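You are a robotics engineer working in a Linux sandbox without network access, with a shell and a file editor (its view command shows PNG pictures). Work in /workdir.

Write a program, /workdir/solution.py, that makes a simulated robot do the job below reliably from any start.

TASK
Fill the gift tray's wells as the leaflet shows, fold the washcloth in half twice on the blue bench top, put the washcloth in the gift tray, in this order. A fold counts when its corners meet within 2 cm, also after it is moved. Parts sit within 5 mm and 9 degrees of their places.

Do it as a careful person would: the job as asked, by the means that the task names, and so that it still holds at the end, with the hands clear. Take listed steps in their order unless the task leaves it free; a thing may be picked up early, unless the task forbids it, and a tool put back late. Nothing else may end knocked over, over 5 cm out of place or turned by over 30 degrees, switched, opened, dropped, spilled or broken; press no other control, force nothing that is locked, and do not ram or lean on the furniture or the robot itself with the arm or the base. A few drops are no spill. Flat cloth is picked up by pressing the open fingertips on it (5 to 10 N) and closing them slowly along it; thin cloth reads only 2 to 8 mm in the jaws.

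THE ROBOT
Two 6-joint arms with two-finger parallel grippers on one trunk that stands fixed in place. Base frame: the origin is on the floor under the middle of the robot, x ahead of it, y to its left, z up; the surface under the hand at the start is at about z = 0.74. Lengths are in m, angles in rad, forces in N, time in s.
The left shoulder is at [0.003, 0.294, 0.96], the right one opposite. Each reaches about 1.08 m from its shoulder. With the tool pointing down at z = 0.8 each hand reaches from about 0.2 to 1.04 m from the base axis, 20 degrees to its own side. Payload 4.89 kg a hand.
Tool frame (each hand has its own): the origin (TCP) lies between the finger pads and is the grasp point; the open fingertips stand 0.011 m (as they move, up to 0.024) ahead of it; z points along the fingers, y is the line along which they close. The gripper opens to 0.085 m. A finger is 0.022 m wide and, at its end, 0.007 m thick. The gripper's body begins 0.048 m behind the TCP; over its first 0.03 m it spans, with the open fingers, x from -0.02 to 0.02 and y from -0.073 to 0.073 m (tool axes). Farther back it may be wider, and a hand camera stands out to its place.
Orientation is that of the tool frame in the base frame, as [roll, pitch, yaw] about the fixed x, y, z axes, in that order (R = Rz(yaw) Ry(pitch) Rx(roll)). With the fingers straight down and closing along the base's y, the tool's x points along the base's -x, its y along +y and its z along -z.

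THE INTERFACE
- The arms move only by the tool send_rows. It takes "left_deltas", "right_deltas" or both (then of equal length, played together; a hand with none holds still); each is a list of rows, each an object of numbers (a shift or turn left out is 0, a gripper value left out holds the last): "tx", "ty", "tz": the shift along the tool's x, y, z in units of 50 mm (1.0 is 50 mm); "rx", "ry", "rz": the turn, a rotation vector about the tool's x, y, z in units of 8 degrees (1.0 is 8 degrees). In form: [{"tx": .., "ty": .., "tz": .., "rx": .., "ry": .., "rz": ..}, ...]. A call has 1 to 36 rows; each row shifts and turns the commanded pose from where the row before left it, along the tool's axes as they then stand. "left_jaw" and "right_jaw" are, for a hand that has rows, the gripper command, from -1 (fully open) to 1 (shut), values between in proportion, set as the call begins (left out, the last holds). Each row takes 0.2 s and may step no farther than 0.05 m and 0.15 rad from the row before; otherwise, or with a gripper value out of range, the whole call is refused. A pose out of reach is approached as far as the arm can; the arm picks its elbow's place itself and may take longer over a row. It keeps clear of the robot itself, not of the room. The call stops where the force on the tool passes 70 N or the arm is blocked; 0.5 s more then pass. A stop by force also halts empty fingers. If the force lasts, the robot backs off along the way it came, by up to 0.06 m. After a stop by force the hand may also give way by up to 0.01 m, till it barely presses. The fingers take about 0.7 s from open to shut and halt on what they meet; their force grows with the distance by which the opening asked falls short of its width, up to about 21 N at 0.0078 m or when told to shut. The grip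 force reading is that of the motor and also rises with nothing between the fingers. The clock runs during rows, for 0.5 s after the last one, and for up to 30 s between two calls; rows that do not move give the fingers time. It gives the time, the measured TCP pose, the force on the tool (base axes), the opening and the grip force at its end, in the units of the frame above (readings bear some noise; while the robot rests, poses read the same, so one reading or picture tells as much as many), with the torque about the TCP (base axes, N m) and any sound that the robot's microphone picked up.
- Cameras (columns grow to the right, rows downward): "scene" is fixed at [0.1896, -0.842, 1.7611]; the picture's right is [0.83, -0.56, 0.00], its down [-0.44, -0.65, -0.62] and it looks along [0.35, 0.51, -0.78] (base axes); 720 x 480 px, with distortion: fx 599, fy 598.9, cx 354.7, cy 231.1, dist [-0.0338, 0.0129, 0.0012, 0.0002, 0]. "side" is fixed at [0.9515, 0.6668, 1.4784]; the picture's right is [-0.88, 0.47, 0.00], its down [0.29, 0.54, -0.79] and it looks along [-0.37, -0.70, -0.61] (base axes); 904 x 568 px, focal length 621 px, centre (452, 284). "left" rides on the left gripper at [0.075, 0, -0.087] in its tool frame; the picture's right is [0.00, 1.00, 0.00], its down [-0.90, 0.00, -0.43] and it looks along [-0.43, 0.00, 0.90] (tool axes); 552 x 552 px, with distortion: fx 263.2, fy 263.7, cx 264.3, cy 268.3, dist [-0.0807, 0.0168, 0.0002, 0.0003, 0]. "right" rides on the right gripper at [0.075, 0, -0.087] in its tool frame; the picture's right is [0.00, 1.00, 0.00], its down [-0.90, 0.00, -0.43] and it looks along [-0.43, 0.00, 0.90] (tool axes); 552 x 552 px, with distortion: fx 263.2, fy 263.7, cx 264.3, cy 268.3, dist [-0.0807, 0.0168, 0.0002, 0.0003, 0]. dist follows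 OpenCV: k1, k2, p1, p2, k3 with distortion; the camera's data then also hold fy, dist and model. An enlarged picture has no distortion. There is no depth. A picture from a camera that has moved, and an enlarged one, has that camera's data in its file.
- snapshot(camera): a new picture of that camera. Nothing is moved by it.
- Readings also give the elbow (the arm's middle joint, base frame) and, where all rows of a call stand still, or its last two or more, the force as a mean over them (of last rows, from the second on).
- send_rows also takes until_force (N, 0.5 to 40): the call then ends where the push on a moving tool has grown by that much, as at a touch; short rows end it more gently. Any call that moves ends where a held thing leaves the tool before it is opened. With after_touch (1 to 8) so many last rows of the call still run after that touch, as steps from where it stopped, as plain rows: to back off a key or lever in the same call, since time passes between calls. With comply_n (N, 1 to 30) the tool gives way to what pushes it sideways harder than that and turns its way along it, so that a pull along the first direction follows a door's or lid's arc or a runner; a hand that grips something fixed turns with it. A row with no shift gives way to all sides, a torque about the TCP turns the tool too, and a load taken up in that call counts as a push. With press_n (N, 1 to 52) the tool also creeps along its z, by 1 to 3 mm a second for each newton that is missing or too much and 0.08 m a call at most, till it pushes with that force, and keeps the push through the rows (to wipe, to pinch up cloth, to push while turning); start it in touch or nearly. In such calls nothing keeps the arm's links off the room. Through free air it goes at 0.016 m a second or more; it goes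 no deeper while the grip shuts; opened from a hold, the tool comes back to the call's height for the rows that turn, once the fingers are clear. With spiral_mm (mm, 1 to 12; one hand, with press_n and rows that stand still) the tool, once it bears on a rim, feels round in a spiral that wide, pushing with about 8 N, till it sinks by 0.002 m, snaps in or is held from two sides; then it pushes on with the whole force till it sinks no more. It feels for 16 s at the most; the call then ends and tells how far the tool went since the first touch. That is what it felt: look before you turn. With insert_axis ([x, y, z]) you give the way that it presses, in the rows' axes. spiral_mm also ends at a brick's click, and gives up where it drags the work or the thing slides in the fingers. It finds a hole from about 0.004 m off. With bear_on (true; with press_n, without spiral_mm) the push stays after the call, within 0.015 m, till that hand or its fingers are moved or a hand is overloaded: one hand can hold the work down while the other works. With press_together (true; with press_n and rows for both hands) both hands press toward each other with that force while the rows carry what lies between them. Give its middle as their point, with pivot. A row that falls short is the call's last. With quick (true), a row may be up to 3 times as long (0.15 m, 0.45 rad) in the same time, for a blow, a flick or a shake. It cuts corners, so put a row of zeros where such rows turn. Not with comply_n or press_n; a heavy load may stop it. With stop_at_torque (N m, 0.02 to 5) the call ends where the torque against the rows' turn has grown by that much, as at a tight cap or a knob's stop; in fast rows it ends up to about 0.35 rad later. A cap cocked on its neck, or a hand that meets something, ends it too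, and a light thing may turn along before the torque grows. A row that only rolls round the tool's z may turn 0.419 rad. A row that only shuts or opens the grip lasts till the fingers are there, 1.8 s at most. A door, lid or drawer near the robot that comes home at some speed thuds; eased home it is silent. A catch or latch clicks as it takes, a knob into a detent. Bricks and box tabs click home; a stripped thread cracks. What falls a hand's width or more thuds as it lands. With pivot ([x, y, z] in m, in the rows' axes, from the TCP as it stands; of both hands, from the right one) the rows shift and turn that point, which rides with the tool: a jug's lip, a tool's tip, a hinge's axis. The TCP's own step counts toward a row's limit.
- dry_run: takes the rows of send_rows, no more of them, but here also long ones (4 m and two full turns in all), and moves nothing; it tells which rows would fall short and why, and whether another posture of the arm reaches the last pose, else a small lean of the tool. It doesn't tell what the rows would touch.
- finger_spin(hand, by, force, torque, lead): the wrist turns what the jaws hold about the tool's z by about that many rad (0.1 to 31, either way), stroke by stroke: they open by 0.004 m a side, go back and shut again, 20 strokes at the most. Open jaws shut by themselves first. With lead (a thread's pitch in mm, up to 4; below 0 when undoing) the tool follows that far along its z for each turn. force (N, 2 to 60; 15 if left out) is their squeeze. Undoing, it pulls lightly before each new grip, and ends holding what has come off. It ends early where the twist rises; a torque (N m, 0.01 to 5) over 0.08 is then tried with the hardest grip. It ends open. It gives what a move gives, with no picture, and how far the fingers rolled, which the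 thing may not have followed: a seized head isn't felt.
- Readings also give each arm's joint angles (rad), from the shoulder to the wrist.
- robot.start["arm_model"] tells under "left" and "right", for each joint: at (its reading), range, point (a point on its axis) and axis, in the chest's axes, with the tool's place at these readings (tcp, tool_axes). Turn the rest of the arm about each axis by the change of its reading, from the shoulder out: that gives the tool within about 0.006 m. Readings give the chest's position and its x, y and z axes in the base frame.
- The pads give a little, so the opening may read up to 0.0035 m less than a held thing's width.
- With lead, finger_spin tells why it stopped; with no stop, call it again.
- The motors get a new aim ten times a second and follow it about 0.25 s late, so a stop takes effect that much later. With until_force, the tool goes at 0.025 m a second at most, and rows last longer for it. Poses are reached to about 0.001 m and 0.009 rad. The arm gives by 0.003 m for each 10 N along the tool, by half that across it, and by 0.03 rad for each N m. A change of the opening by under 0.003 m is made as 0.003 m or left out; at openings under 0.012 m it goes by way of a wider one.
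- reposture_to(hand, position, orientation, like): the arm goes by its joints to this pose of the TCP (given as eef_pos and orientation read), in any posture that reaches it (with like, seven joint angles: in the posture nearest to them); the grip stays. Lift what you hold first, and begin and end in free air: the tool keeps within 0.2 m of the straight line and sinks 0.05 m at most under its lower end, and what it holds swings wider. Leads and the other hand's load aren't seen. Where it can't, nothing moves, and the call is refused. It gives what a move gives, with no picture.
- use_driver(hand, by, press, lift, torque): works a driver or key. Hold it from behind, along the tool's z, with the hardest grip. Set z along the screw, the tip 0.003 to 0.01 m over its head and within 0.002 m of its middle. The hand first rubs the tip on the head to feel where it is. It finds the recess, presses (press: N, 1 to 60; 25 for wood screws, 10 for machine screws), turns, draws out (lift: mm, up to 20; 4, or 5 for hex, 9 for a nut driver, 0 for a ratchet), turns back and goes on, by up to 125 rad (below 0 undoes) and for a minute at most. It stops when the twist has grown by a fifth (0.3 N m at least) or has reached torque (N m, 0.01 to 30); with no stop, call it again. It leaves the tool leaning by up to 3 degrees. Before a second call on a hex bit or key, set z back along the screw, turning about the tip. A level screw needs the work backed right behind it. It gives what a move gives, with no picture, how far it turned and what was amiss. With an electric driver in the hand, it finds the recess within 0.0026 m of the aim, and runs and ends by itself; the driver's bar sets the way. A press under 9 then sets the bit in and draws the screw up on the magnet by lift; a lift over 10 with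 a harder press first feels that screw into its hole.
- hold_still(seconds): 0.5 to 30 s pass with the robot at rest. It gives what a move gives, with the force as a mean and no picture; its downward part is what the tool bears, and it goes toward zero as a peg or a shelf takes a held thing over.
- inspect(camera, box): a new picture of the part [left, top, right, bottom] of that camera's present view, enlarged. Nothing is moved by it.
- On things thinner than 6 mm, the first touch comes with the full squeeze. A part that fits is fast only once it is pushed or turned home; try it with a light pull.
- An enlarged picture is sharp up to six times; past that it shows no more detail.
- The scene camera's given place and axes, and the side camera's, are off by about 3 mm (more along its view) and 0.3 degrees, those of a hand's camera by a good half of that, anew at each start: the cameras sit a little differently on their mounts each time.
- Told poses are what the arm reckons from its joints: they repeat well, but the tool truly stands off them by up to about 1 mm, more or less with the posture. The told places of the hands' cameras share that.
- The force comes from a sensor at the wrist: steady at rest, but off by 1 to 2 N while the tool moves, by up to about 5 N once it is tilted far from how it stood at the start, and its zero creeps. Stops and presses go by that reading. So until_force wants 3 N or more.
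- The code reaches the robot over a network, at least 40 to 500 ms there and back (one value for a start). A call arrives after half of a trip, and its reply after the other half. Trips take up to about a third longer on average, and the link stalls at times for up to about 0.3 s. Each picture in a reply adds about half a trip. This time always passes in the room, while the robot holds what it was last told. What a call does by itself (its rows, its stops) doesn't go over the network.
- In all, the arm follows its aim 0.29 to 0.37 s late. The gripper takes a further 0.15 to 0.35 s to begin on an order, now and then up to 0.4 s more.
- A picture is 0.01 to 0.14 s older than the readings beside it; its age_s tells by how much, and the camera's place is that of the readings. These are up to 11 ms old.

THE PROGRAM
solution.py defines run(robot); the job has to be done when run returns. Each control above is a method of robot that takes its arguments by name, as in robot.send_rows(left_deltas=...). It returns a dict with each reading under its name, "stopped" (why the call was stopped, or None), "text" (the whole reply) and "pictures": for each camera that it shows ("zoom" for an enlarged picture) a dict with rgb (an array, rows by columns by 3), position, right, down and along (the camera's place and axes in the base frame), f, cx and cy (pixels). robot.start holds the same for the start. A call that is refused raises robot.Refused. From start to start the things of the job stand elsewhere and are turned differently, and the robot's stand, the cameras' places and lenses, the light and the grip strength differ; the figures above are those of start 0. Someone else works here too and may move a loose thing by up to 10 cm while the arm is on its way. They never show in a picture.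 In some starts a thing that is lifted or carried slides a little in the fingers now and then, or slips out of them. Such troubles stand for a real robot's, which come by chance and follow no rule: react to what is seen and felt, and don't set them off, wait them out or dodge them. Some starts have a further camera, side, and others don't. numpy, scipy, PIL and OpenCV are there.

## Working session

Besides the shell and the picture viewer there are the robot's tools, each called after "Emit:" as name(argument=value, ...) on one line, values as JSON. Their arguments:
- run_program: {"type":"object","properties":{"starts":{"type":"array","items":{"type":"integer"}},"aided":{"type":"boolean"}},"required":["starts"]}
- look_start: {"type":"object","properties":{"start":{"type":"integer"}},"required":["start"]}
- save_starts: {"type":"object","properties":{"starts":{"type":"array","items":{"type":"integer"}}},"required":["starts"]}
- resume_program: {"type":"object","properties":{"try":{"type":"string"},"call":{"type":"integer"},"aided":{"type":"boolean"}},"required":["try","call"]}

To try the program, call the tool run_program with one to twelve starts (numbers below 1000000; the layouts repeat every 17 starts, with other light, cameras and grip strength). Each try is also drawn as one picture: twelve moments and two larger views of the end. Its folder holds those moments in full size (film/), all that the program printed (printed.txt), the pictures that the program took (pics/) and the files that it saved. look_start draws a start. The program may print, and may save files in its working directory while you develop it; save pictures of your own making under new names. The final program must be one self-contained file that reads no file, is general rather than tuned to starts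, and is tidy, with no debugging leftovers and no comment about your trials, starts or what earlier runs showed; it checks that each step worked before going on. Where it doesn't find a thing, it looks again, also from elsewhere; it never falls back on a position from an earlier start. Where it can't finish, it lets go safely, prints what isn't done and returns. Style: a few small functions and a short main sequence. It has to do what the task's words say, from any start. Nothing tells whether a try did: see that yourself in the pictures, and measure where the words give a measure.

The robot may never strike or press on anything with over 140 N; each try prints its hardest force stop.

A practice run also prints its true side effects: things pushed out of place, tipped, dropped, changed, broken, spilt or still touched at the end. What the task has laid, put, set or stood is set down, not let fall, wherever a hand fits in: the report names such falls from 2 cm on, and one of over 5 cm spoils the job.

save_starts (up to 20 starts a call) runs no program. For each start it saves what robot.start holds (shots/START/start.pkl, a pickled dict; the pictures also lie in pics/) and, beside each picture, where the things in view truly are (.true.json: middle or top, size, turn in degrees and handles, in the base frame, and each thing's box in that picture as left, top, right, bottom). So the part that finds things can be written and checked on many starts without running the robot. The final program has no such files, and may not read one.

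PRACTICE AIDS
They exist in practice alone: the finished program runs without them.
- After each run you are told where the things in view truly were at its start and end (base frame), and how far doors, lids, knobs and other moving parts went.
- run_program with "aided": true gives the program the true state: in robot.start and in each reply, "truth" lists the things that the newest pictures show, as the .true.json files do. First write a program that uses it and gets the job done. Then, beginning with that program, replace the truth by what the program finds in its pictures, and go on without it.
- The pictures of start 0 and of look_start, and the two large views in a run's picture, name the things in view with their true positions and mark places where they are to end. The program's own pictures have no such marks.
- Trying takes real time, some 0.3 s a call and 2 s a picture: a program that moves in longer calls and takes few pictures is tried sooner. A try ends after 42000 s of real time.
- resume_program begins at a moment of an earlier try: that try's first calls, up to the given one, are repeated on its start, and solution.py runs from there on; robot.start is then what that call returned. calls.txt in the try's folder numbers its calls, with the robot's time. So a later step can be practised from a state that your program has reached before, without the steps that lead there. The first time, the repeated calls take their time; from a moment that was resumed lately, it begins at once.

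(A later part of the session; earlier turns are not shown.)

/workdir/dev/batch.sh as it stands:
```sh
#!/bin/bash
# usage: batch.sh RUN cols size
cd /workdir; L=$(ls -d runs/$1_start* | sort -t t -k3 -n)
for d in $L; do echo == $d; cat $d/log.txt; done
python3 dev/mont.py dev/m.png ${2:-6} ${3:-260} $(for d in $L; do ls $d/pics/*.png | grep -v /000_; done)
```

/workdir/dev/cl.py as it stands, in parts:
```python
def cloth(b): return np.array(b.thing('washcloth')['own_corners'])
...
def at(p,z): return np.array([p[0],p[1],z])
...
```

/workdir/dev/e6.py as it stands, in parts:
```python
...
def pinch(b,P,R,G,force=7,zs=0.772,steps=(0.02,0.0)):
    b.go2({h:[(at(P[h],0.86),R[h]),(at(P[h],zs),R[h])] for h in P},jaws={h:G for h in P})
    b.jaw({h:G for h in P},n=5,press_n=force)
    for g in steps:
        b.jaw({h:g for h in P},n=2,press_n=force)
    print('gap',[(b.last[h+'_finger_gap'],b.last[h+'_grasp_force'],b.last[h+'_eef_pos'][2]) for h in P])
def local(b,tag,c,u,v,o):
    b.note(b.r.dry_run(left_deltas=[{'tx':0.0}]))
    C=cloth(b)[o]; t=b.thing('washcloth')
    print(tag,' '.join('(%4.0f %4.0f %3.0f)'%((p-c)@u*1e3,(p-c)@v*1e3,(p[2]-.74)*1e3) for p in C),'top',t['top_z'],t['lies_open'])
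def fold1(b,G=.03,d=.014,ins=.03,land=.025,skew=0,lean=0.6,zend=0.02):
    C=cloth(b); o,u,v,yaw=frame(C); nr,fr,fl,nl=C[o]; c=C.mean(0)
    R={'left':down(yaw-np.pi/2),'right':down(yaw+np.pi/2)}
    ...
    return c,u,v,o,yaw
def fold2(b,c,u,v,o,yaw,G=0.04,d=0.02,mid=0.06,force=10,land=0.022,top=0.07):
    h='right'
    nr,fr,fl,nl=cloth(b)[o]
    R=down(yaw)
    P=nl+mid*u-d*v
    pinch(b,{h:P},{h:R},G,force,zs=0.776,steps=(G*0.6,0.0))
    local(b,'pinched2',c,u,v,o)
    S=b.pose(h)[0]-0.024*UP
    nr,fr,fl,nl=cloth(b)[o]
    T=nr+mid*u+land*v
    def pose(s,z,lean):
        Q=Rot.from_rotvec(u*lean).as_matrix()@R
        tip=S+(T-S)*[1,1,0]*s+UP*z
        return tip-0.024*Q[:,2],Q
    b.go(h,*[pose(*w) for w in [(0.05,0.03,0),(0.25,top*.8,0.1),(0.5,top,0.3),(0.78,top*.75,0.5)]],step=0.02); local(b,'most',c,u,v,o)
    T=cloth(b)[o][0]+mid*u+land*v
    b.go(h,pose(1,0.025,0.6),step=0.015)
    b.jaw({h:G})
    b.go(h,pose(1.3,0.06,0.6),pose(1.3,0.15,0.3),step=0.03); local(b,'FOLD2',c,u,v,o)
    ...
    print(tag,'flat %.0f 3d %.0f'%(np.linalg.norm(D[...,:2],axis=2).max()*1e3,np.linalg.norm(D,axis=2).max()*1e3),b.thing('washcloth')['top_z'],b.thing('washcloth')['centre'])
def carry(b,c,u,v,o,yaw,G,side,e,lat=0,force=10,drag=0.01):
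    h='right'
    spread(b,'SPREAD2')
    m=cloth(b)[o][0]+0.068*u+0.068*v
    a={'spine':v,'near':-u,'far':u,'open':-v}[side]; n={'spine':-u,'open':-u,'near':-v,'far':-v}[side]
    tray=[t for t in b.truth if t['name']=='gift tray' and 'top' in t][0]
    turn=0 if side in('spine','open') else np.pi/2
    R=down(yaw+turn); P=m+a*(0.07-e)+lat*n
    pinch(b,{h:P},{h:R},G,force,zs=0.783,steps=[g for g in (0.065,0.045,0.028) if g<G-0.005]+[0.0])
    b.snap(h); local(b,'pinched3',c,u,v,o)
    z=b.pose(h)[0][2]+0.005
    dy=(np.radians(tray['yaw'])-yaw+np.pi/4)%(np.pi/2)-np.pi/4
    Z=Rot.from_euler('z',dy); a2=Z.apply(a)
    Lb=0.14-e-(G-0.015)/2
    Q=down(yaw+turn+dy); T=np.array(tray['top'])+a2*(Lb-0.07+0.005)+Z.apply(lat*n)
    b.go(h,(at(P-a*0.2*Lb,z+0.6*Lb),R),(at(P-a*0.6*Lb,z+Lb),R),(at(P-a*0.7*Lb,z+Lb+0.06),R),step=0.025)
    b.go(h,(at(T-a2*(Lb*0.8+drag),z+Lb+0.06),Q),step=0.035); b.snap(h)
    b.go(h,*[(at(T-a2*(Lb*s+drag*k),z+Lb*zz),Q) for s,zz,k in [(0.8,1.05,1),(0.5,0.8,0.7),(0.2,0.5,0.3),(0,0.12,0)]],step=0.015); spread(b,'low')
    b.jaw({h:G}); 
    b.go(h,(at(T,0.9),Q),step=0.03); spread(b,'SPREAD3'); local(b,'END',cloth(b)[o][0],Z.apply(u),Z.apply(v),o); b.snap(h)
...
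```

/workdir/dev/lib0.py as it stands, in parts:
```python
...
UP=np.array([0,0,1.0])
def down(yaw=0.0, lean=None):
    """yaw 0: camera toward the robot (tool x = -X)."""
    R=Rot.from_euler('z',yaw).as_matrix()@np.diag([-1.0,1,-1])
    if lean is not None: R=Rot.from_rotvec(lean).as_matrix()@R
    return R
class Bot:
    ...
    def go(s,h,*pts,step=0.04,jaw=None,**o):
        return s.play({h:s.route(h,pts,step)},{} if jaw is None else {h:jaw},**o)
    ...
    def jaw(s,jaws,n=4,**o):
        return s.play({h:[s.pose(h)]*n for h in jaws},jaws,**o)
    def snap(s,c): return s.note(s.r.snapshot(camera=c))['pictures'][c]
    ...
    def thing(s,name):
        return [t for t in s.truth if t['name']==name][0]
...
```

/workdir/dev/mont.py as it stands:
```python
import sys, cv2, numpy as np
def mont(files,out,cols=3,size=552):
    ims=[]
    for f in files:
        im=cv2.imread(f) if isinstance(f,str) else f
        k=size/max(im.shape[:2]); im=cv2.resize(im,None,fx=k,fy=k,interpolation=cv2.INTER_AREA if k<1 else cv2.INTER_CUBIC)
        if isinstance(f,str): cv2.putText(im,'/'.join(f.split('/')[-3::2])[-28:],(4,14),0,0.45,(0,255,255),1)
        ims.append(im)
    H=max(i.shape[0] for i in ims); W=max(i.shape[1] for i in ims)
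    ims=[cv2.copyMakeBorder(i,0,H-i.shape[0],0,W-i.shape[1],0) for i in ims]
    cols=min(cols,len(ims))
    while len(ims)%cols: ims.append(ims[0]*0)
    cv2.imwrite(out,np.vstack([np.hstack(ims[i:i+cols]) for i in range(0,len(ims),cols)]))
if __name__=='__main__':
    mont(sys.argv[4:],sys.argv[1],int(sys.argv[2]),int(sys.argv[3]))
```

View /workdir/dev/m.png

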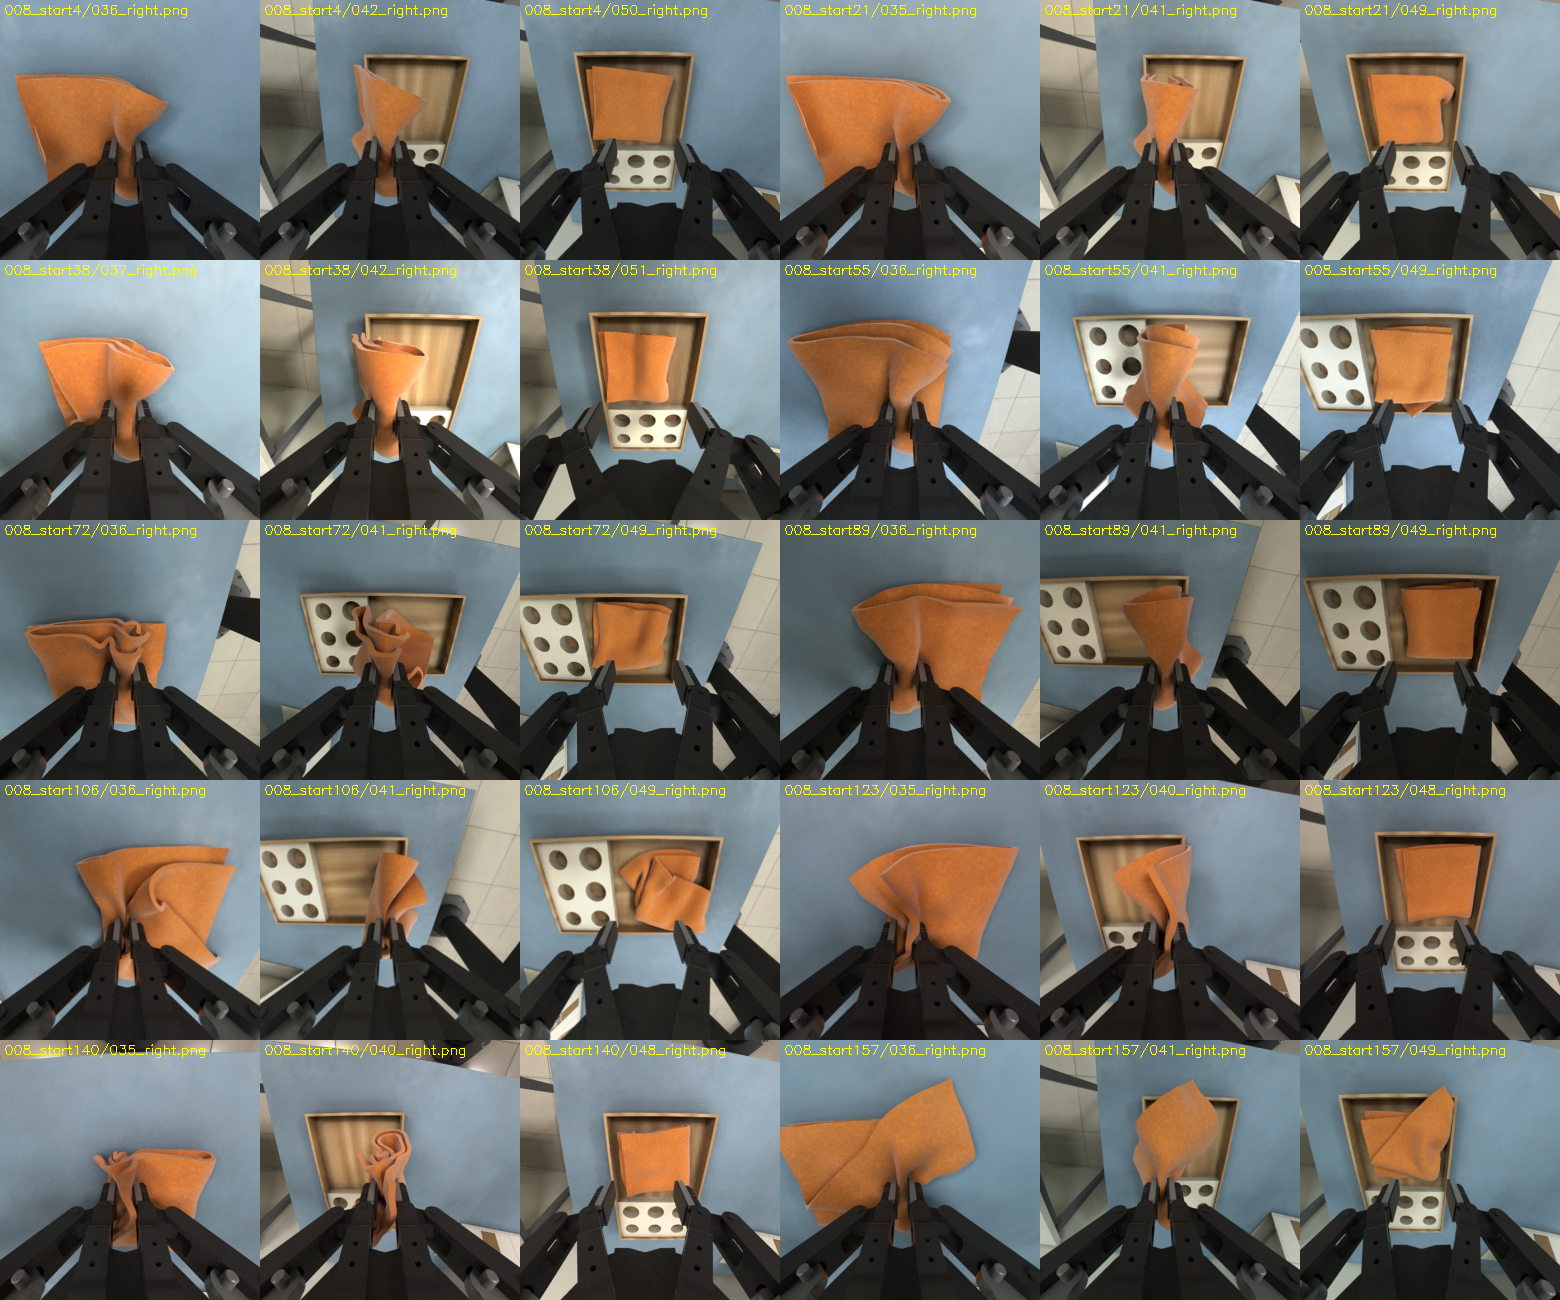

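```bash
cd /workdir; python3 - <<'E'
s=open('dev/e6.py').read()
s=s[:s.index('def carry(')]
s=s.replace("G=0.04,d=0.02,mid=0.06,force=10,land=0.022,top=0.07","G=0.05,d=0.025,mid=0.055,force=10,land=0.031,top=0.065").replace("skew=0,","skew=0.01,")
s=s.replace("local(b,'pinched2',c,u,v,o)","local(b,'',c,u,v,o,1)").replace("local(b,'most',c,u,v,o)","local(b,'',c,u,v,o,1)")
s=s.replace("def local(b,tag,c,u,v,o):","def local(b,tag,c,u,v,o,quiet=0):").replace("    C=cloth(b)[o]; t=b.thing('washcloth')\n    print(tag,' '.join('(%4.0f %4.0f %3.0f)'%((p-c)@u*1e3,(p-c)@v*1e3,(p[2]-.74)*1e3) for p in C),'top',t['top_z'],t['lies_open'])",
"""    C=cloth(b)[o]; t=b.thing('washcloth')
    if quiet: return
    D=C[:,None]-C[None]; r=C[0]
    print(tag,' '.join('(%.0f %.0f %.0f)'%((p-r)@u*1e3,(p-r)@v*1e3,(p[2]-r[2])*1e3) for p in C[1:]),'S %.0f'%(np.linalg.norm(D[...,:2],axis=2).max()*1e3),'top',t['top_z'],t['lies_open'])""")
s=s.replace("print('gap',[(b.last[h+'_finger_gap'],b.last[h+'_grasp_force'],b.last[h+'_eef_pos'][2]) for h in P])","print('gap',*[round(b.last[h+'_finger_gap']*1e3,1) for h in P],end=' ')")
open('dev/folds.py','w').write(s)
E
cat > dev/e7.py <<'E'
def carry(b,c,u,v,o,yaw,G,side,e,lat=0,force=10,way=None,lean=0,pat=0):
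    h='right'
    m=cloth(b)[o][0]+0.068*u+0.068*v
    a={'spine':v,'near':-u,'far':u,'open':-v}[side]; n={'spine':-u,'open':-u,'near':-v,'far':-v}[side]
    tray=[t for t in b.truth if t['name']=='gift tray' and 'top' in t][0]
    turn=0 if side in('spine','open') else np.pi/2
    R=down(yaw+turn); P=m+a*(0.07-e)+lat*n
    pinch(b,{h:P},{h:R},G,force,zs=0.783,steps=[g for g in (0.065,0.045,0.028) if g<G-0.005]+[0.0])
    local(b,'pinched3',c,u,v,o)
    z=b.pose(h)[0][2]+0.005
    dy=(np.radians(tray['yaw'])-yaw+np.pi/4)%(np.pi/2)-np.pi/4
    Z=Rot.from_euler('z',dy); a2=Z.apply(a); u2,v2=Z.apply(u),Z.apply(v)
    Lb=0.14-e-(G-0.015)/2
    Q=down(yaw+turn+dy); T=np.array(tray['top'])+a2*(0.075-e-0.002)+Z.apply(lat*n)
    b.go(h,(at(P-a*0.2*Lb,z+0.6*Lb),R),(at(P-a*0.6*Lb,z+Lb),R),(at(P-a*0.7*Lb,z+Lb+0.06),R),step=0.025)
    way=way or [(1.1,1.0),(0.7,0.5),(0.3,0.15),(0,0.03)]
    b.go(h,(at(T-a2*Lb*way[0][0],z+Lb+0.06),Q),step=0.035); local(b,'hang',c,u2,v2,o)
    def pose(s,zz):
        QQ=Rot.from_rotvec(np.cross(UP,a2)*lean*min(1,zz*2)).as_matrix()@Q
        return at(T-a2*Lb*s,z-0.024+Lb*zz)-0.024*QQ[:,2],QQ
    b.go(h,*[pose(*w) for w in way[:2]],step=0.015); b.snap(h)
    b.go(h,*[pose(*w) for w in way[2:]],step=0.012); local(b,'low',c,u2,v2,o); b.snap(h)
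    b.jaw({h:G}); 
    b.go(h,(at(T,0.9),Q),step=0.03); local(b,'END',c,u2,v2,o); b.snap(h)
    print('off centre',np.round((np.array(b.thing('washcloth')['centre'])-tray['top'])@np.array([u2,v2]).T,3))
    if pat:
        p=cloth(b)[o][0]+0.02*(u2+v2)
        b.go(h,(at(p,0.9),Q),(at(p,0.80),Q),jaw=0.0); b.jaw({h:0.0},n=8,press_n=8)
        b.go(h,(at(p,0.9),Q),step=0.02); local(b,'PAT',c,u2,v2,o)
W2=[(1.3,1.0),(0.8,0.45),(0.35,0.08),(0,0.0)]
V=[ (dict(), dict(), dict(G=.06,side='spine',e=.036,pat=1)),
    (dict(), dict(mid=.04), dict(G=.06,side='spine',e=.036,lat=.02)),
    (dict(), dict(), dict(G=.06,side='spine',e=.036,way=W2,pat=1)),
    (dict(), dict(mid=.04), dict(G=.07,side='spine',e=.045,way=W2,lat=.02)),
    (dict(), dict(), dict(G=.085,side='spine',e=.048,way=W2)),
    (dict(), dict(), dict(G=.06,side='far',e=.036,pat=1)),
    (dict(), dict(d=.03,land=.036), dict(G=.06,side='far',e=.036,way=W2)),
    (dict(), dict(d=.03,land=.036,mid=.04), dict(G=.06,side='far',e=.036,way=W2,lat=.025)),
    (dict(skew=.008), dict(), dict(G=.06,side='open',e=.045,way=W2)),
    (dict(skew=.008), dict(), dict(G=.06,side='spine',e=.036,way=W2,lat=-.02)),
]
def run(robot):
    k=(int(os.getcwd().split('start')[-1])//17)%len(V)
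    sys.stdout=open('log.txt','w',buffering=1)
    b=Bot(robot); t0=time.time(); print(V[k])
    a=fold1(b,**V[k][0])
    fold2(b,*a,**V[k][1])
    carry(b,*a,**V[k][2])
E
cat dev/lib0.py dev/cl.py dev/folds.py dev/e7.py > solution.py
```

```text
(no output)
```

Emit:
run_program(starts=[4,21,38,55,72,89,106,123,140,157], aided=true)

```text
start 4: the program ran to its end; ended at 85 s after 42 calls; force stops 0; side effects: none; picture: runs/009_start4/film.png
truly, at the start (base frame, m): gift tray middle [0.747, -0.436, 0.756], turned -83.0 degrees; shampoo miniature middle [0.529, 0.3, 0.784], turned -137.0 degrees; cologne miniature middle [0.714, 0.325, 0.784], turned 45.0 degrees; lotion miniature middle [0.569, 0.429, 0.784], turned -84.0 degrees; bath salt jar middle [0.608, 0.309, 0.766], turned -20.0 degrees; face cream jar middle [0.708, 0.516, 0.766], turned -34.0 degrees; body scrub jar middle [0.579, 0.492, 0.766], turned -85.0 degrees; washcloth middle [0.697, 0.028, 0.743], its own corners [[0.564, 0.171, 0.743], [0.554, -0.104, 0.743], [0.832, -0.116, 0.743], [0.843, 0.162, 0.744]], 100% lying open; blue bench top top [0.83, 0.05, 0.74], turned 90.0 degrees; gift tray top [0.685, -0.443, 0.745], turned -83.0 degrees
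truly, at the end (base frame, m): gift tray middle [0.747, -0.436, 0.756], turned -83.0 degrees; shampoo miniature middle [0.529, 0.3, 0.784], turned -137.0 degrees; cologne miniature middle [0.714, 0.325, 0.784], turned 45.0 degrees; lotion miniature middle [0.569, 0.429, 0.784], turned -84.0 degrees; bath salt jar middle [0.608, 0.309, 0.766], turned -20.0 degrees; face cream jar middle [0.708, 0.516, 0.766], turned -34.0 degrees; body scrub jar middle [0.579, 0.492, 0.766], turned -85.0 degrees; washcloth middle [0.687, -0.441, 0.76], its own corners [[0.618, -0.517, 0.755], [0.63, -0.459, 0.748], [0.623, -0.486, 0.748], [0.626, -0.529, 0.748]], 28% lying open; blue bench top top [0.83, 0.05, 0.74], turned 90.0 degrees; gift tray top [0.685, -0.443, 0.745], turned -83.0 degrees

start 21: the program ran to its end; ended at 77 s after 38 calls; force stops 0; side effects: none; picture: runs/009_start21/film.png
truly, at the start (base frame, m): gift tray middle [0.747, -0.436, 0.756], turned -83.0 degrees; shampoo miniature middle [0.529, 0.3, 0.784], turned -137.0 degrees; cologne miniature middle [0.714, 0.325, 0.784], turned 45.0 degrees; lotion miniature middle [0.569, 0.429, 0.784], turned -84.0 degrees; bath salt jar middle [0.608, 0.309, 0.766], turned -20.0 degrees; face cream jar middle [0.708, 0.516, 0.766], turned -34.0 degrees; body scrub jar middle [0.579, 0.492, 0.766], turned -85.0 degrees; washcloth middle [0.697, 0.028, 0.743], its own corners [[0.564, 0.171, 0.743], [0.554, -0.104, 0.743], [0.832, -0.116, 0.743], [0.843, 0.162, 0.744]], 100% lying open; blue bench top top [0.83, 0.05, 0.74], turned 90.0 degrees; gift tray top [0.685, -0.443, 0.745], turned -83.0 degrees; leaflet middle [1.012, 0.084, 0.873], turned -100.0 degrees
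truly, at the end (base frame, m): gift tray middle [0.747, -0.436, 0.756], turned -83.0 degrees; shampoo miniature middle [0.529, 0.3, 0.784], turned -137.0 degrees; cologne miniature middle [0.714, 0.325, 0.784], turned 45.0 degrees; lotion miniature middle [0.569, 0.429, 0.784], turned -84.0 degrees; bath salt jar middle [0.608, 0.309, 0.766], turned -20.0 degrees; face cream jar middle [0.708, 0.516, 0.766], turned -34.0 degrees; body scrub jar middle [0.579, 0.492, 0.766], turned -85.0 degrees; washcloth middle [0.679, -0.444, 0.758], its own corners [[0.618, -0.504, 0.775], [0.611, -0.491, 0.748], [0.615, -0.515, 0.755], [0.62, -0.521, 0.762]], 26% lying open; blue bench top top [0.83, 0.05, 0.74], turned 90.0 degrees; gift tray top [0.685, -0.443, 0.745], turned -83.0 degrees

start 38: the program ran to its end; ended at 92 s after 42 calls; force stops 0; side effects: none; picture: runs/009_start38/film.png
truly, at the start (base frame, m): gift tray middle [0.746, -0.436, 0.756], turned -83.0 degrees; shampoo miniature middle [0.529, 0.299, 0.784], turned -137.0 degrees; cologne miniature middle [0.714, 0.324, 0.784], turned 45.0 degrees; lotion miniature middle [0.57, 0.429, 0.784], turned -84.0 degrees; bath salt jar middle [0.608, 0.308, 0.766], turned -20.0 degrees; face cream jar middle [0.708, 0.516, 0.766], turned -34.0 degrees; body scrub jar middle [0.58, 0.492, 0.766], turned -85.0 degrees; washcloth middle [0.697, 0.028, 0.743], its own corners [[0.564, 0.17, 0.743], [0.554, -0.105, 0.743], [0.831, -0.116, 0.743], [0.843, 0.161, 0.744]], 100% lying open; blue bench top top [0.83, 0.05, 0.74], turned 90.0 degrees; gift tray top [0.684, -0.443, 0.745], turned -83.0 degrees
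truly, at the end (base frame, m): gift tray middle [0.746, -0.436, 0.756], turned -83.0 degrees; shampoo miniature middle [0.529, 0.299, 0.784], turned -137.0 degrees; cologne miniature middle [0.714, 0.324, 0.784], turned 45.0 degrees; lotion miniature middle [0.57, 0.429, 0.784], turned -84.0 degrees; bath salt jar middle [0.608, 0.308, 0.766], turned -20.0 degrees; face cream jar middle [0.708, 0.516, 0.766], turned -34.0 degrees; body scrub jar middle [0.58, 0.492, 0.766], turned -85.0 degrees; washcloth middle [0.682, -0.446, 0.758], its own corners [[0.619, -0.511, 0.773], [0.627, -0.511, 0.748], [0.628, -0.522, 0.755], [0.628, -0.528, 0.762]], 27% lying open; blue bench top top [0.83, 0.05, 0.74], turned 90.0 degrees; gift tray top [0.684, -0.443, 0.745], turned -83.0 degrees

start 55: the program ran to its end; ended at 77 s after 38 calls; force stops 0; side effects: none; picture: runs/009_start55/film.png
truly, at the start (base frame, m): gift tray middle [0.746, -0.436, 0.756], turned -83.0 degrees; shampoo miniature middle [0.529, 0.299, 0.784], turned -137.0 degrees; cologne miniature middle [0.714, 0.324, 0.784], turned 45.0 degrees; lotion miniature middle [0.57, 0.429, 0.784], turned -84.0 degrees; bath salt jar middle [0.608, 0.308, 0.766], turned -20.0 degrees; face cream jar middle [0.708, 0.516, 0.766], turned -34.0 degrees; body scrub jar middle [0.58, 0.492, 0.766], turned -85.0 degrees; washcloth middle [0.697, 0.028, 0.743], its own corners [[0.564, 0.17, 0.743], [0.554, -0.105, 0.743], [0.831, -0.116, 0.743], [0.843, 0.161, 0.744]], 100% lying open; blue bench top top [0.83, 0.05, 0.74], turned 90.0 degrees; gift tray top [0.684, -0.443, 0.745], turned -83.0 degrees; leaflet middle [1.012, 0.084, 0.873], turned -100.0 degrees
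truly, at the end (base frame, m): gift tray middle [0.746, -0.436, 0.756], turned -83.0 degrees; shampoo miniature middle [0.529, 0.299, 0.784], turned -137.0 degrees; cologne miniature middle [0.714, 0.324, 0.784], turned 45.0 degrees; lotion miniature middle [0.57, 0.429, 0.784], turned -84.0 degrees; bath salt jar middle [0.608, 0.308, 0.766], turned -20.0 degrees; face cream jar middle [0.708, 0.516, 0.766], turned -34.0 degrees; body scrub jar middle [0.58, 0.492, 0.766], turned -85.0 degrees; washcloth middle [0.679, -0.443, 0.759], its own corners [[0.618, -0.51, 0.769], [0.627, -0.507, 0.748], [0.624, -0.515, 0.754], [0.624, -0.525, 0.762]], 25% lying open; blue bench top top [0.83, 0.05, 0.74], turned 90.0 degrees; gift tray top [0.684, -0.443, 0.745], turned -83.0 degrees

start 72: the program ran to its end; ended at 71 s after 39 calls; force stops 0; side effects: none; picture: runs/009_start72/film.png
truly, at the start (base frame, m): gift tray middle [0.746, -0.436, 0.756], turned -83.0 degrees; shampoo miniature middle [0.529, 0.299, 0.784], turned -137.0 degrees; cologne miniature middle [0.714, 0.324, 0.784], turned 45.0 degrees; lotion miniature middle [0.57, 0.429, 0.784], turned -84.0 degrees; bath salt jar middle [0.608, 0.308, 0.766], turned -20.0 degrees; face cream jar middle [0.708, 0.516, 0.766], turned -34.0 degrees; body scrub jar middle [0.58, 0.492, 0.766], turned -85.0 degrees; washcloth middle [0.697, 0.028, 0.743], its own corners [[0.564, 0.17, 0.743], [0.554, -0.105, 0.743], [0.831, -0.116, 0.743], [0.843, 0.161, 0.744]], 100% lying open; blue bench top top [0.83, 0.05, 0.74], turned 90.0 degrees; gift tray top [0.684, -0.443, 0.745], turned -83.0 degrees
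truly, at the end (base frame, m): gift tray middle [0.746, -0.436, 0.756], turned -83.0 degrees; shampoo miniature middle [0.529, 0.299, 0.784], turned -137.0 degrees; cologne miniature middle [0.714, 0.324, 0.784], turned 45.0 degrees; lotion miniature middle [0.57, 0.429, 0.784], turned -84.0 degrees; bath salt jar middle [0.608, 0.308, 0.766], turned -20.0 degrees; face cream jar middle [0.708, 0.516, 0.766], turned -34.0 degrees; body scrub jar middle [0.58, 0.492, 0.766], turned -85.0 degrees; washcloth middle [0.683, -0.434, 0.765], its own corners [[0.608, -0.49, 0.755], [0.64, -0.47, 0.747], [0.626, -0.479, 0.748], [0.613, -0.498, 0.748]], 23% lying open; blue bench top top [0.83, 0.05, 0.74], turned 90.0 degrees; gift tray top [0.684, -0.443, 0.745], turned -83.0 degrees

start 89: the program ran to its end; ended at 79 s after 42 calls; force stops 0; side effects: none; picture: runs/009_start89/film.png
truly, at the start (base frame, m): gift tray middle [0.746, -0.436, 0.756], turned -83.0 degrees; shampoo miniature middle [0.529, 0.299, 0.784], turned -137.0 degrees; cologne miniature middle [0.714, 0.324, 0.784], turned 45.0 degrees; lotion miniature middle [0.57, 0.429, 0.784], turned -84.0 degrees; bath salt jar middle [0.608, 0.308, 0.766], turned -20.0 degrees; face cream jar middle [0.708, 0.516, 0.766], turned -34.0 degrees; body scrub jar middle [0.58, 0.492, 0.766], turned -85.0 degrees; washcloth middle [0.697, 0.028, 0.743], its own corners [[0.564, 0.17, 0.743], [0.554, -0.105, 0.743], [0.831, -0.116, 0.743], [0.843, 0.161, 0.744]], 100% lying open; blue bench top top [0.83, 0.05, 0.74], turned 90.0 degrees; gift tray top [0.684, -0.443, 0.745], turned -83.0 degrees
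truly, at the end (base frame, m): gift tray middle [0.746, -0.436, 0.756], turned -83.0 degrees; shampoo miniature middle [0.529, 0.299, 0.784], turned -137.0 degrees; cologne miniature middle [0.714, 0.324, 0.784], turned 45.0 degrees; lotion miniature middle [0.57, 0.429, 0.784], turned -84.0 degrees; bath salt jar middle [0.608, 0.308, 0.766], turned -20.0 degrees; face cream jar middle [0.708, 0.516, 0.766], turned -34.0 degrees; body scrub jar middle [0.58, 0.492, 0.766], turned -85.0 degrees; washcloth middle [0.687, -0.447, 0.759], its own corners [[0.639, -0.52, 0.769], [0.656, -0.514, 0.748], [0.656, -0.532, 0.753], [0.634, -0.529, 0.75]], 26% lying open; blue bench top top [0.83, 0.05, 0.74], turned 90.0 degrees; gift tray top [0.684, -0.443, 0.745], turned -83.0 degrees

start 106: the program ran to its end; ended at 81 s after 38 calls; force stops 0; side effects: none; picture: runs/009_start106/film.png
truly, at the start (base frame, m): gift tray middle [0.746, -0.436, 0.756], turned -83.0 degrees; shampoo miniature middle [0.529, 0.299, 0.784], turned -137.0 degrees; cologne miniature middle [0.714, 0.324, 0.784], turned 45.0 degrees; lotion miniature middle [0.57, 0.429, 0.784], turned -84.0 degrees; bath salt jar middle [0.608, 0.308, 0.766], turned -20.0 degrees; face cream jar middle [0.708, 0.516, 0.766], turned -34.0 degrees; body scrub jar middle [0.58, 0.492, 0.766], turned -85.0 degrees; washcloth middle [0.697, 0.028, 0.743], its own corners [[0.564, 0.17, 0.743], [0.554, -0.105, 0.743], [0.831, -0.116, 0.743], [0.843, 0.161, 0.744]], 100% lying open; blue bench top top [0.83, 0.05, 0.74], turned 90.0 degrees; gift tray top [0.684, -0.443, 0.745], turned -83.0 degrees
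truly, at the end (base frame, m): gift tray middle [0.746, -0.436, 0.756], turned -83.0 degrees; shampoo miniature middle [0.529, 0.299, 0.784], turned -137.0 degrees; cologne miniature middle [0.714, 0.324, 0.784], turned 45.0 degrees; lotion miniature middle [0.57, 0.429, 0.784], turned -84.0 degrees; bath salt jar middle [0.608, 0.308, 0.766], turned -20.0 degrees; face cream jar middle [0.708, 0.516, 0.766], turned -34.0 degrees; body scrub jar middle [0.58, 0.492, 0.766], turned -85.0 degrees; washcloth middle [0.681, -0.453, 0.758], its own corners [[0.63, -0.526, 0.77], [0.632, -0.519, 0.748], [0.647, -0.536, 0.757], [0.629, -0.535, 0.76]], 26% lying open; blue bench top top [0.83, 0.05, 0.74], turned 90.0 degrees; gift tray top [0.684, -0.443, 0.745], turned -83.0 degrees

start 123: the program ran to its end; ended at 75 s after 38 calls; force stops 0; side effects: none; picture: runs/009_start123/film.png
truly, at the start (base frame, m): gift tray middle [0.746, -0.436, 0.756], turned -83.0 degrees; shampoo miniature middle [0.529, 0.299, 0.784], turned -137.0 degrees; cologne miniature middle [0.714, 0.324, 0.784], turned 45.0 degrees; lotion miniature middle [0.57, 0.429, 0.784], turned -84.0 degrees; bath salt jar middle [0.608, 0.308, 0.766], turned -20.0 degrees; face cream jar middle [0.708, 0.516, 0.766], turned -34.0 degrees; body scrub jar middle [0.58, 0.492, 0.766], turned -85.0 degrees; washcloth middle [0.697, 0.028, 0.743], its own corners [[0.564, 0.17, 0.743], [0.554, -0.105, 0.743], [0.831, -0.116, 0.743], [0.843, 0.161, 0.744]], 100% lying open; blue bench top top [0.83, 0.05, 0.74], turned 90.0 degrees; gift tray top [0.684, -0.443, 0.745], turned -83.0 degrees
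truly, at the end (base frame, m): gift tray middle [0.746, -0.436, 0.756], turned -83.0 degrees; shampoo miniature middle [0.529, 0.299, 0.784], turned -137.0 degrees; cologne miniature middle [0.714, 0.324, 0.784], turned 45.0 degrees; lotion miniature middle [0.57, 0.429, 0.784], turned -84.0 degrees; bath salt jar middle [0.608, 0.308, 0.766], turned -20.0 degrees; face cream jar middle [0.708, 0.516, 0.766], turned -34.0 degrees; body scrub jar middle [0.58, 0.492, 0.766], turned -85.0 degrees; washcloth middle [0.684, -0.447, 0.757], its own corners [[0.622, -0.508, 0.768], [0.629, -0.515, 0.748], [0.628, -0.525, 0.759], [0.619, -0.515, 0.764]], 26% lying open; blue bench top top [0.83, 0.05, 0.74], turned 90.0 degrees; gift tray top [0.684, -0.443, 0.745], turned -83.0 degrees

start 140: the program ran to its end; ended at 71 s after 38 calls; force stops 0; side effects: none; picture: runs/009_start140/film.png
truly, at the start (base frame, m): gift tray middle [0.746, -0.436, 0.756], turned -83.0 degrees; shampoo miniature middle [0.529, 0.299, 0.784], turned -137.0 degrees; cologne miniature middle [0.714, 0.324, 0.784], turned 45.0 degrees; lotion miniature middle [0.57, 0.429, 0.784], turned -84.0 degrees; bath salt jar middle [0.608, 0.308, 0.766], turned -20.0 degrees; face cream jar middle [0.708, 0.516, 0.766], turned -34.0 degrees; body scrub jar middle [0.58, 0.492, 0.766], turned -85.0 degrees; washcloth middle [0.697, 0.028, 0.743], its own corners [[0.564, 0.17, 0.743], [0.554, -0.105, 0.743], [0.831, -0.116, 0.743], [0.843, 0.161, 0.744]], 100% lying open; blue bench top top [0.83, 0.05, 0.74], turned 90.0 degrees; gift tray top [0.684, -0.443, 0.745], turned -83.0 degrees
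truly, at the end (base frame, m): gift tray middle [0.746, -0.436, 0.756], turned -83.0 degrees; shampoo miniature middle [0.529, 0.299, 0.784], turned -137.0 degrees; cologne miniature middle [0.714, 0.324, 0.784], turned 45.0 degrees; lotion miniature middle [0.57, 0.429, 0.784], turned -84.0 degrees; bath salt jar middle [0.608, 0.308, 0.766], turned -20.0 degrees; face cream jar middle [0.708, 0.516, 0.766], turned -34.0 degrees; body scrub jar middle [0.58, 0.492, 0.766], turned -85.0 degrees; washcloth middle [0.682, -0.458, 0.762], its own corners [[0.623, -0.525, 0.765], [0.622, -0.47, 0.749], [0.632, -0.519, 0.748], [0.622, -0.529, 0.748]], 25% lying open; blue bench top top [0.83, 0.05, 0.74], turned 90.0 degrees; gift tray top [0.684, -0.443, 0.745], turned -83.0 degrees

start 157: the program ran to its end; ended at 70 s after 38 calls; force stops 0; side effects: none; picture: runs/009_start157/film.png
truly, at the start (base frame, m): gift tray middle [0.746, -0.436, 0.756], turned -83.0 degrees; shampoo miniature middle [0.529, 0.299, 0.784], turned -137.0 degrees; cologne miniature middle [0.714, 0.324, 0.784], turned 45.0 degrees; lotion miniature middle [0.57, 0.429, 0.784], turned -84.0 degrees; bath salt jar middle [0.608, 0.308, 0.766], turned -20.0 degrees; face cream jar middle [0.708, 0.516, 0.766], turned -34.0 degrees; body scrub jar middle [0.58, 0.492, 0.766], turned -85.0 degrees; washcloth middle [0.697, 0.028, 0.743], its own corners [[0.564, 0.17, 0.743], [0.554, -0.105, 0.743], [0.831, -0.116, 0.743], [0.843, 0.161, 0.744]], 100% lying open; blue bench top top [0.83, 0.05, 0.74], turned 90.0 degrees; gift tray top [0.684, -0.443, 0.745], turned -83.0 degrees
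truly, at the end (base frame, m): gift tray middle [0.746, -0.436, 0.756], turned -83.0 degrees; shampoo miniature middle [0.529, 0.299, 0.784], turned -137.0 degrees; cologne miniature middle [0.714, 0.324, 0.784], turned 45.0 degrees; lotion miniature middle [0.57, 0.429, 0.784], turned -84.0 degrees; bath salt jar middle [0.608, 0.308, 0.766], turned -20.0 degrees; face cream jar middle [0.708, 0.516, 0.766], turned -34.0 degrees; body scrub jar middle [0.58, 0.492, 0.766], turned -85.0 degrees; washcloth middle [0.685, -0.444, 0.763], its own corners [[0.614, -0.508, 0.754], [0.634, -0.478, 0.747], [0.631, -0.483, 0.751], [0.616, -0.522, 0.748]], 25% lying open; blue bench top top [0.83, 0.05, 0.74], turned 90.0 degrees; gift tray top [0.684, -0.443, 0.745], turned -83.0 degrees
```

```bash
/workdir/dev/batch.sh 009 | grep -v '^gap.*FOLD1\|^hang'
```

```text
== runs/009_start4
({}, {}, {'G': 0.06, 'side': 'spine', 'e': 0.036, 'pat': 1})
gap 8.5 FOLD2 (4 -10 6) (-6 -12 11) (-6 -2 22) S 13 top 0.771 0.28
gap 11.5 pinched3 (4 -9 7) (-6 -11 11) (-6 -1 22) S 13 top 0.782 0.23
low (-10 -24 0) (-16 -63 0) (-17 -52 11) S 64 top 0.793 0.25
END (-10 -25 0) (-14 -66 0) (-19 -54 7) S 67 top 0.788 0.27
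off centre [0.002 0.002]
PAT (-10 -26 0) (-13 -69 0) (-19 -56 7) S 70 top 0.788 0.28
== runs/009_start21
({}, {'mid': 0.04}, {'G': 0.06, 'side': 'spine', 'e': 0.036, 'lat': 0.02})
gap 11.6 FOLD2 (3 -8 8) (-8 -3 15) (-2 11 26) S 20 top 0.77 0.28
gap 18.0 pinched3 (3 -8 8) (-8 -3 14) (-1 12 28) S 20 top 0.783 0.22
low (-1 -23 6) (2 -31 13) (5 -14 27) S 31 top 0.792 0.21
END (1 -24 7) (5 -31 14) (5 -14 27) S 31 top 0.779 0.26
off centre [-0.006 -0.   ]
== runs/009_start38
({}, {}, {'G': 0.06, 'side': 'spine', 'e': 0.036, 'way': [(1.3, 1.0), (0.8, 0.45), (0.35, 0.08), (0, 0.0)], 'pat': 1})
gap 8.9 FOLD2 (5 -10 8) (-3 -8 13) (-4 7 25) S 19 top 0.77 0.28
gap 16.3 pinched3 (5 -9 8) (-2 -7 13) (-3 7 24) S 18 top 0.779 0.21
low (-0 -11 6) (4 -20 13) (-4 -2 23) S 20 top 0.786 0.2
END (1 -12 8) (-0 -18 14) (-7 -0 23) S 19 top 0.777 0.27
off centre [-0.002 -0.003]
PAT (-0 -11 7) (-1 -17 14) (-8 1 25) S 19 top 0.777 0.27
== runs/009_start55
({}, {'mid': 0.04}, {'G': 0.07, 'side': 'spine', 'e': 0.045, 'way': [(1.3, 1.0), (0.8, 0.45), (0.35, 0.08), (0, 0.0)], 'lat': 0.02})
gap 8.9 FOLD2 (4 -4 9) (-5 -3 17) (-3 12 25) S 17 top 0.77 0.27
gap 17.8 pinched3 (3 -4 8) (-5 -3 17) (-1 9 27) S 14 top 0.787 0.2
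low (-5 -6 7) (-4 -17 18) (-6 -1 24) S 17 top 0.794 0.18
END (-4 -8 6) (-5 -18 14) (-9 -2 21) S 18 top 0.778 0.25
off centre [-0.005  0.001]
== runs/009_start72
({}, {}, {'G': 0.085, 'side': 'spine', 'e': 0.048, 'way': [(1.3, 1.0), (0.8, 0.45), (0.35, 0.08), (0, 0.0)]})
gap 7.5 FOLD2 (4 -9 6) (-4 -14 12) (-4 -3 22) S 15 top 0.771 0.28
gap 15.9 pinched3 (5 -9 6) (-2 -14 12) (-3 -2 24) S 14 top 0.789 0.18
low (-14 -8 1) (-26 -24 3) (-27 -18 14) S 35 top 0.801 0.17
END (-15 -7 1) (-30 -25 1) (-34 -16 8) S 39 top 0.793 0.23
off centre [0.    0.009]
== runs/009_start89
({}, {}, {'G': 0.06, 'side': 'far', 'e': 0.036, 'pat': 1})
gap 10.5 FOLD2 (5 -7 9) (-4 -4 13) (-2 11 25) S 19 top 0.769 0.28
gap 16.8 pinched3 (5 -7 9) (-4 -4 13) (2 10 25) S 17 top 0.788 0.22
low (-3 -18 6) (-24 -12 3) (-14 -3 24) S 27 top 0.798 0.22
END (-2 -18 5) (-24 -12 2) (-18 -4 22) S 27 top 0.79 0.26
off centre [ 0.002 -0.004]
PAT (-2 -18 5) (-24 -12 2) (-18 -4 21) S 27 top 0.789 0.26
== runs/009_start106
({}, {'d': 0.03, 'land': 0.036}, {'G': 0.06, 'side': 'far', 'e': 0.036, 'way': [(1.3, 1.0), (0.8, 0.45), (0.35, 0.08), (0, 0.0)]})
gap 8.5 FOLD2 (4 -11 9) (-8 -8 13) (-3 1 21) S 14 top 0.769 0.27
gap 15.0 pinched3 (5 -10 9) (-7 -8 13) (-2 3 23) S 15 top 0.789 0.21
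low (7 -21 7) (-7 -13 11) (-3 -3 23) S 22 top 0.793 0.22
END (13 -19 9) (-5 -16 12) (-3 -7 22) S 23 top 0.777 0.26
off centre [-0.004 -0.01 ]
== runs/009_start123
({}, {'d': 0.03, 'land': 0.036, 'mid': 0.04}, {'G': 0.06, 'side': 'far', 'e': 0.036, 'way': [(1.3, 1.0), (0.8, 0.45), (0.35, 0.08), (0, 0.0)], 'lat': 0.025})
gap 8.1 FOLD2 (4 -8 8) (-6 -6 15) (-3 6 20) S 16 top 0.77 0.28
gap 14.4 pinched3 (3 -8 9) (-3 -7 15) (3 6 25) S 14 top 0.78 0.21
low (1 -10 14) (-9 0 17) (-4 6 24) S 17 top 0.786 0.22
END (-2 -10 11) (-10 1 16) (-6 8 20) S 18 top 0.773 0.26
off centre [-0.    -0.004]
== runs/009_start140
({'skew': 0.008}, {}, {'G': 0.06, 'side': 'open', 'e': 0.045, 'way': [(1.3, 1.0), (0.8, 0.45), (0.35, 0.08), (0, 0.0)]})
gap 7.6 FOLD2 (4 -8 6) (-2 -14 12) (-3 -4 21) S 14 top 0.771 0.27
gap 15.9 pinched3 (5 -7 6) (-0 -15 11) (-2 -6 24) S 15 top 0.791 0.2
low (2 -32 -1) (-4 -48 8) (7 -54 32) S 55 top 0.803 0.2
END (4 -50 -1) (-7 -59 -1) (-6 -55 16) S 59 top 0.786 0.25
off centre [-0.004 -0.015]
== runs/009_start157
({'skew': 0.008}, {}, {'G': 0.06, 'side': 'spine', 'e': 0.036, 'way': [(1.3, 1.0), (0.8, 0.45), (0.35, 0.08), (0, 0.0)], 'lat': -0.02})
gap 8.5 FOLD2 (3 -6 6) (-4 -14 12) (-1 -6 22) S 15 top 0.771 0.27
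gap 11.6 pinched3 (3 -6 6) (-3 -14 12) (0 -6 24) S 15 top 0.782 0.23
low (-3 -5 5) (-15 -43 1) (-18 -31 10) S 46 top 0.793 0.21
END (-4 -5 4) (-23 -41 1) (-24 -27 7) S 48 top 0.789 0.25
off centre [ 0.001 -0.001]
```

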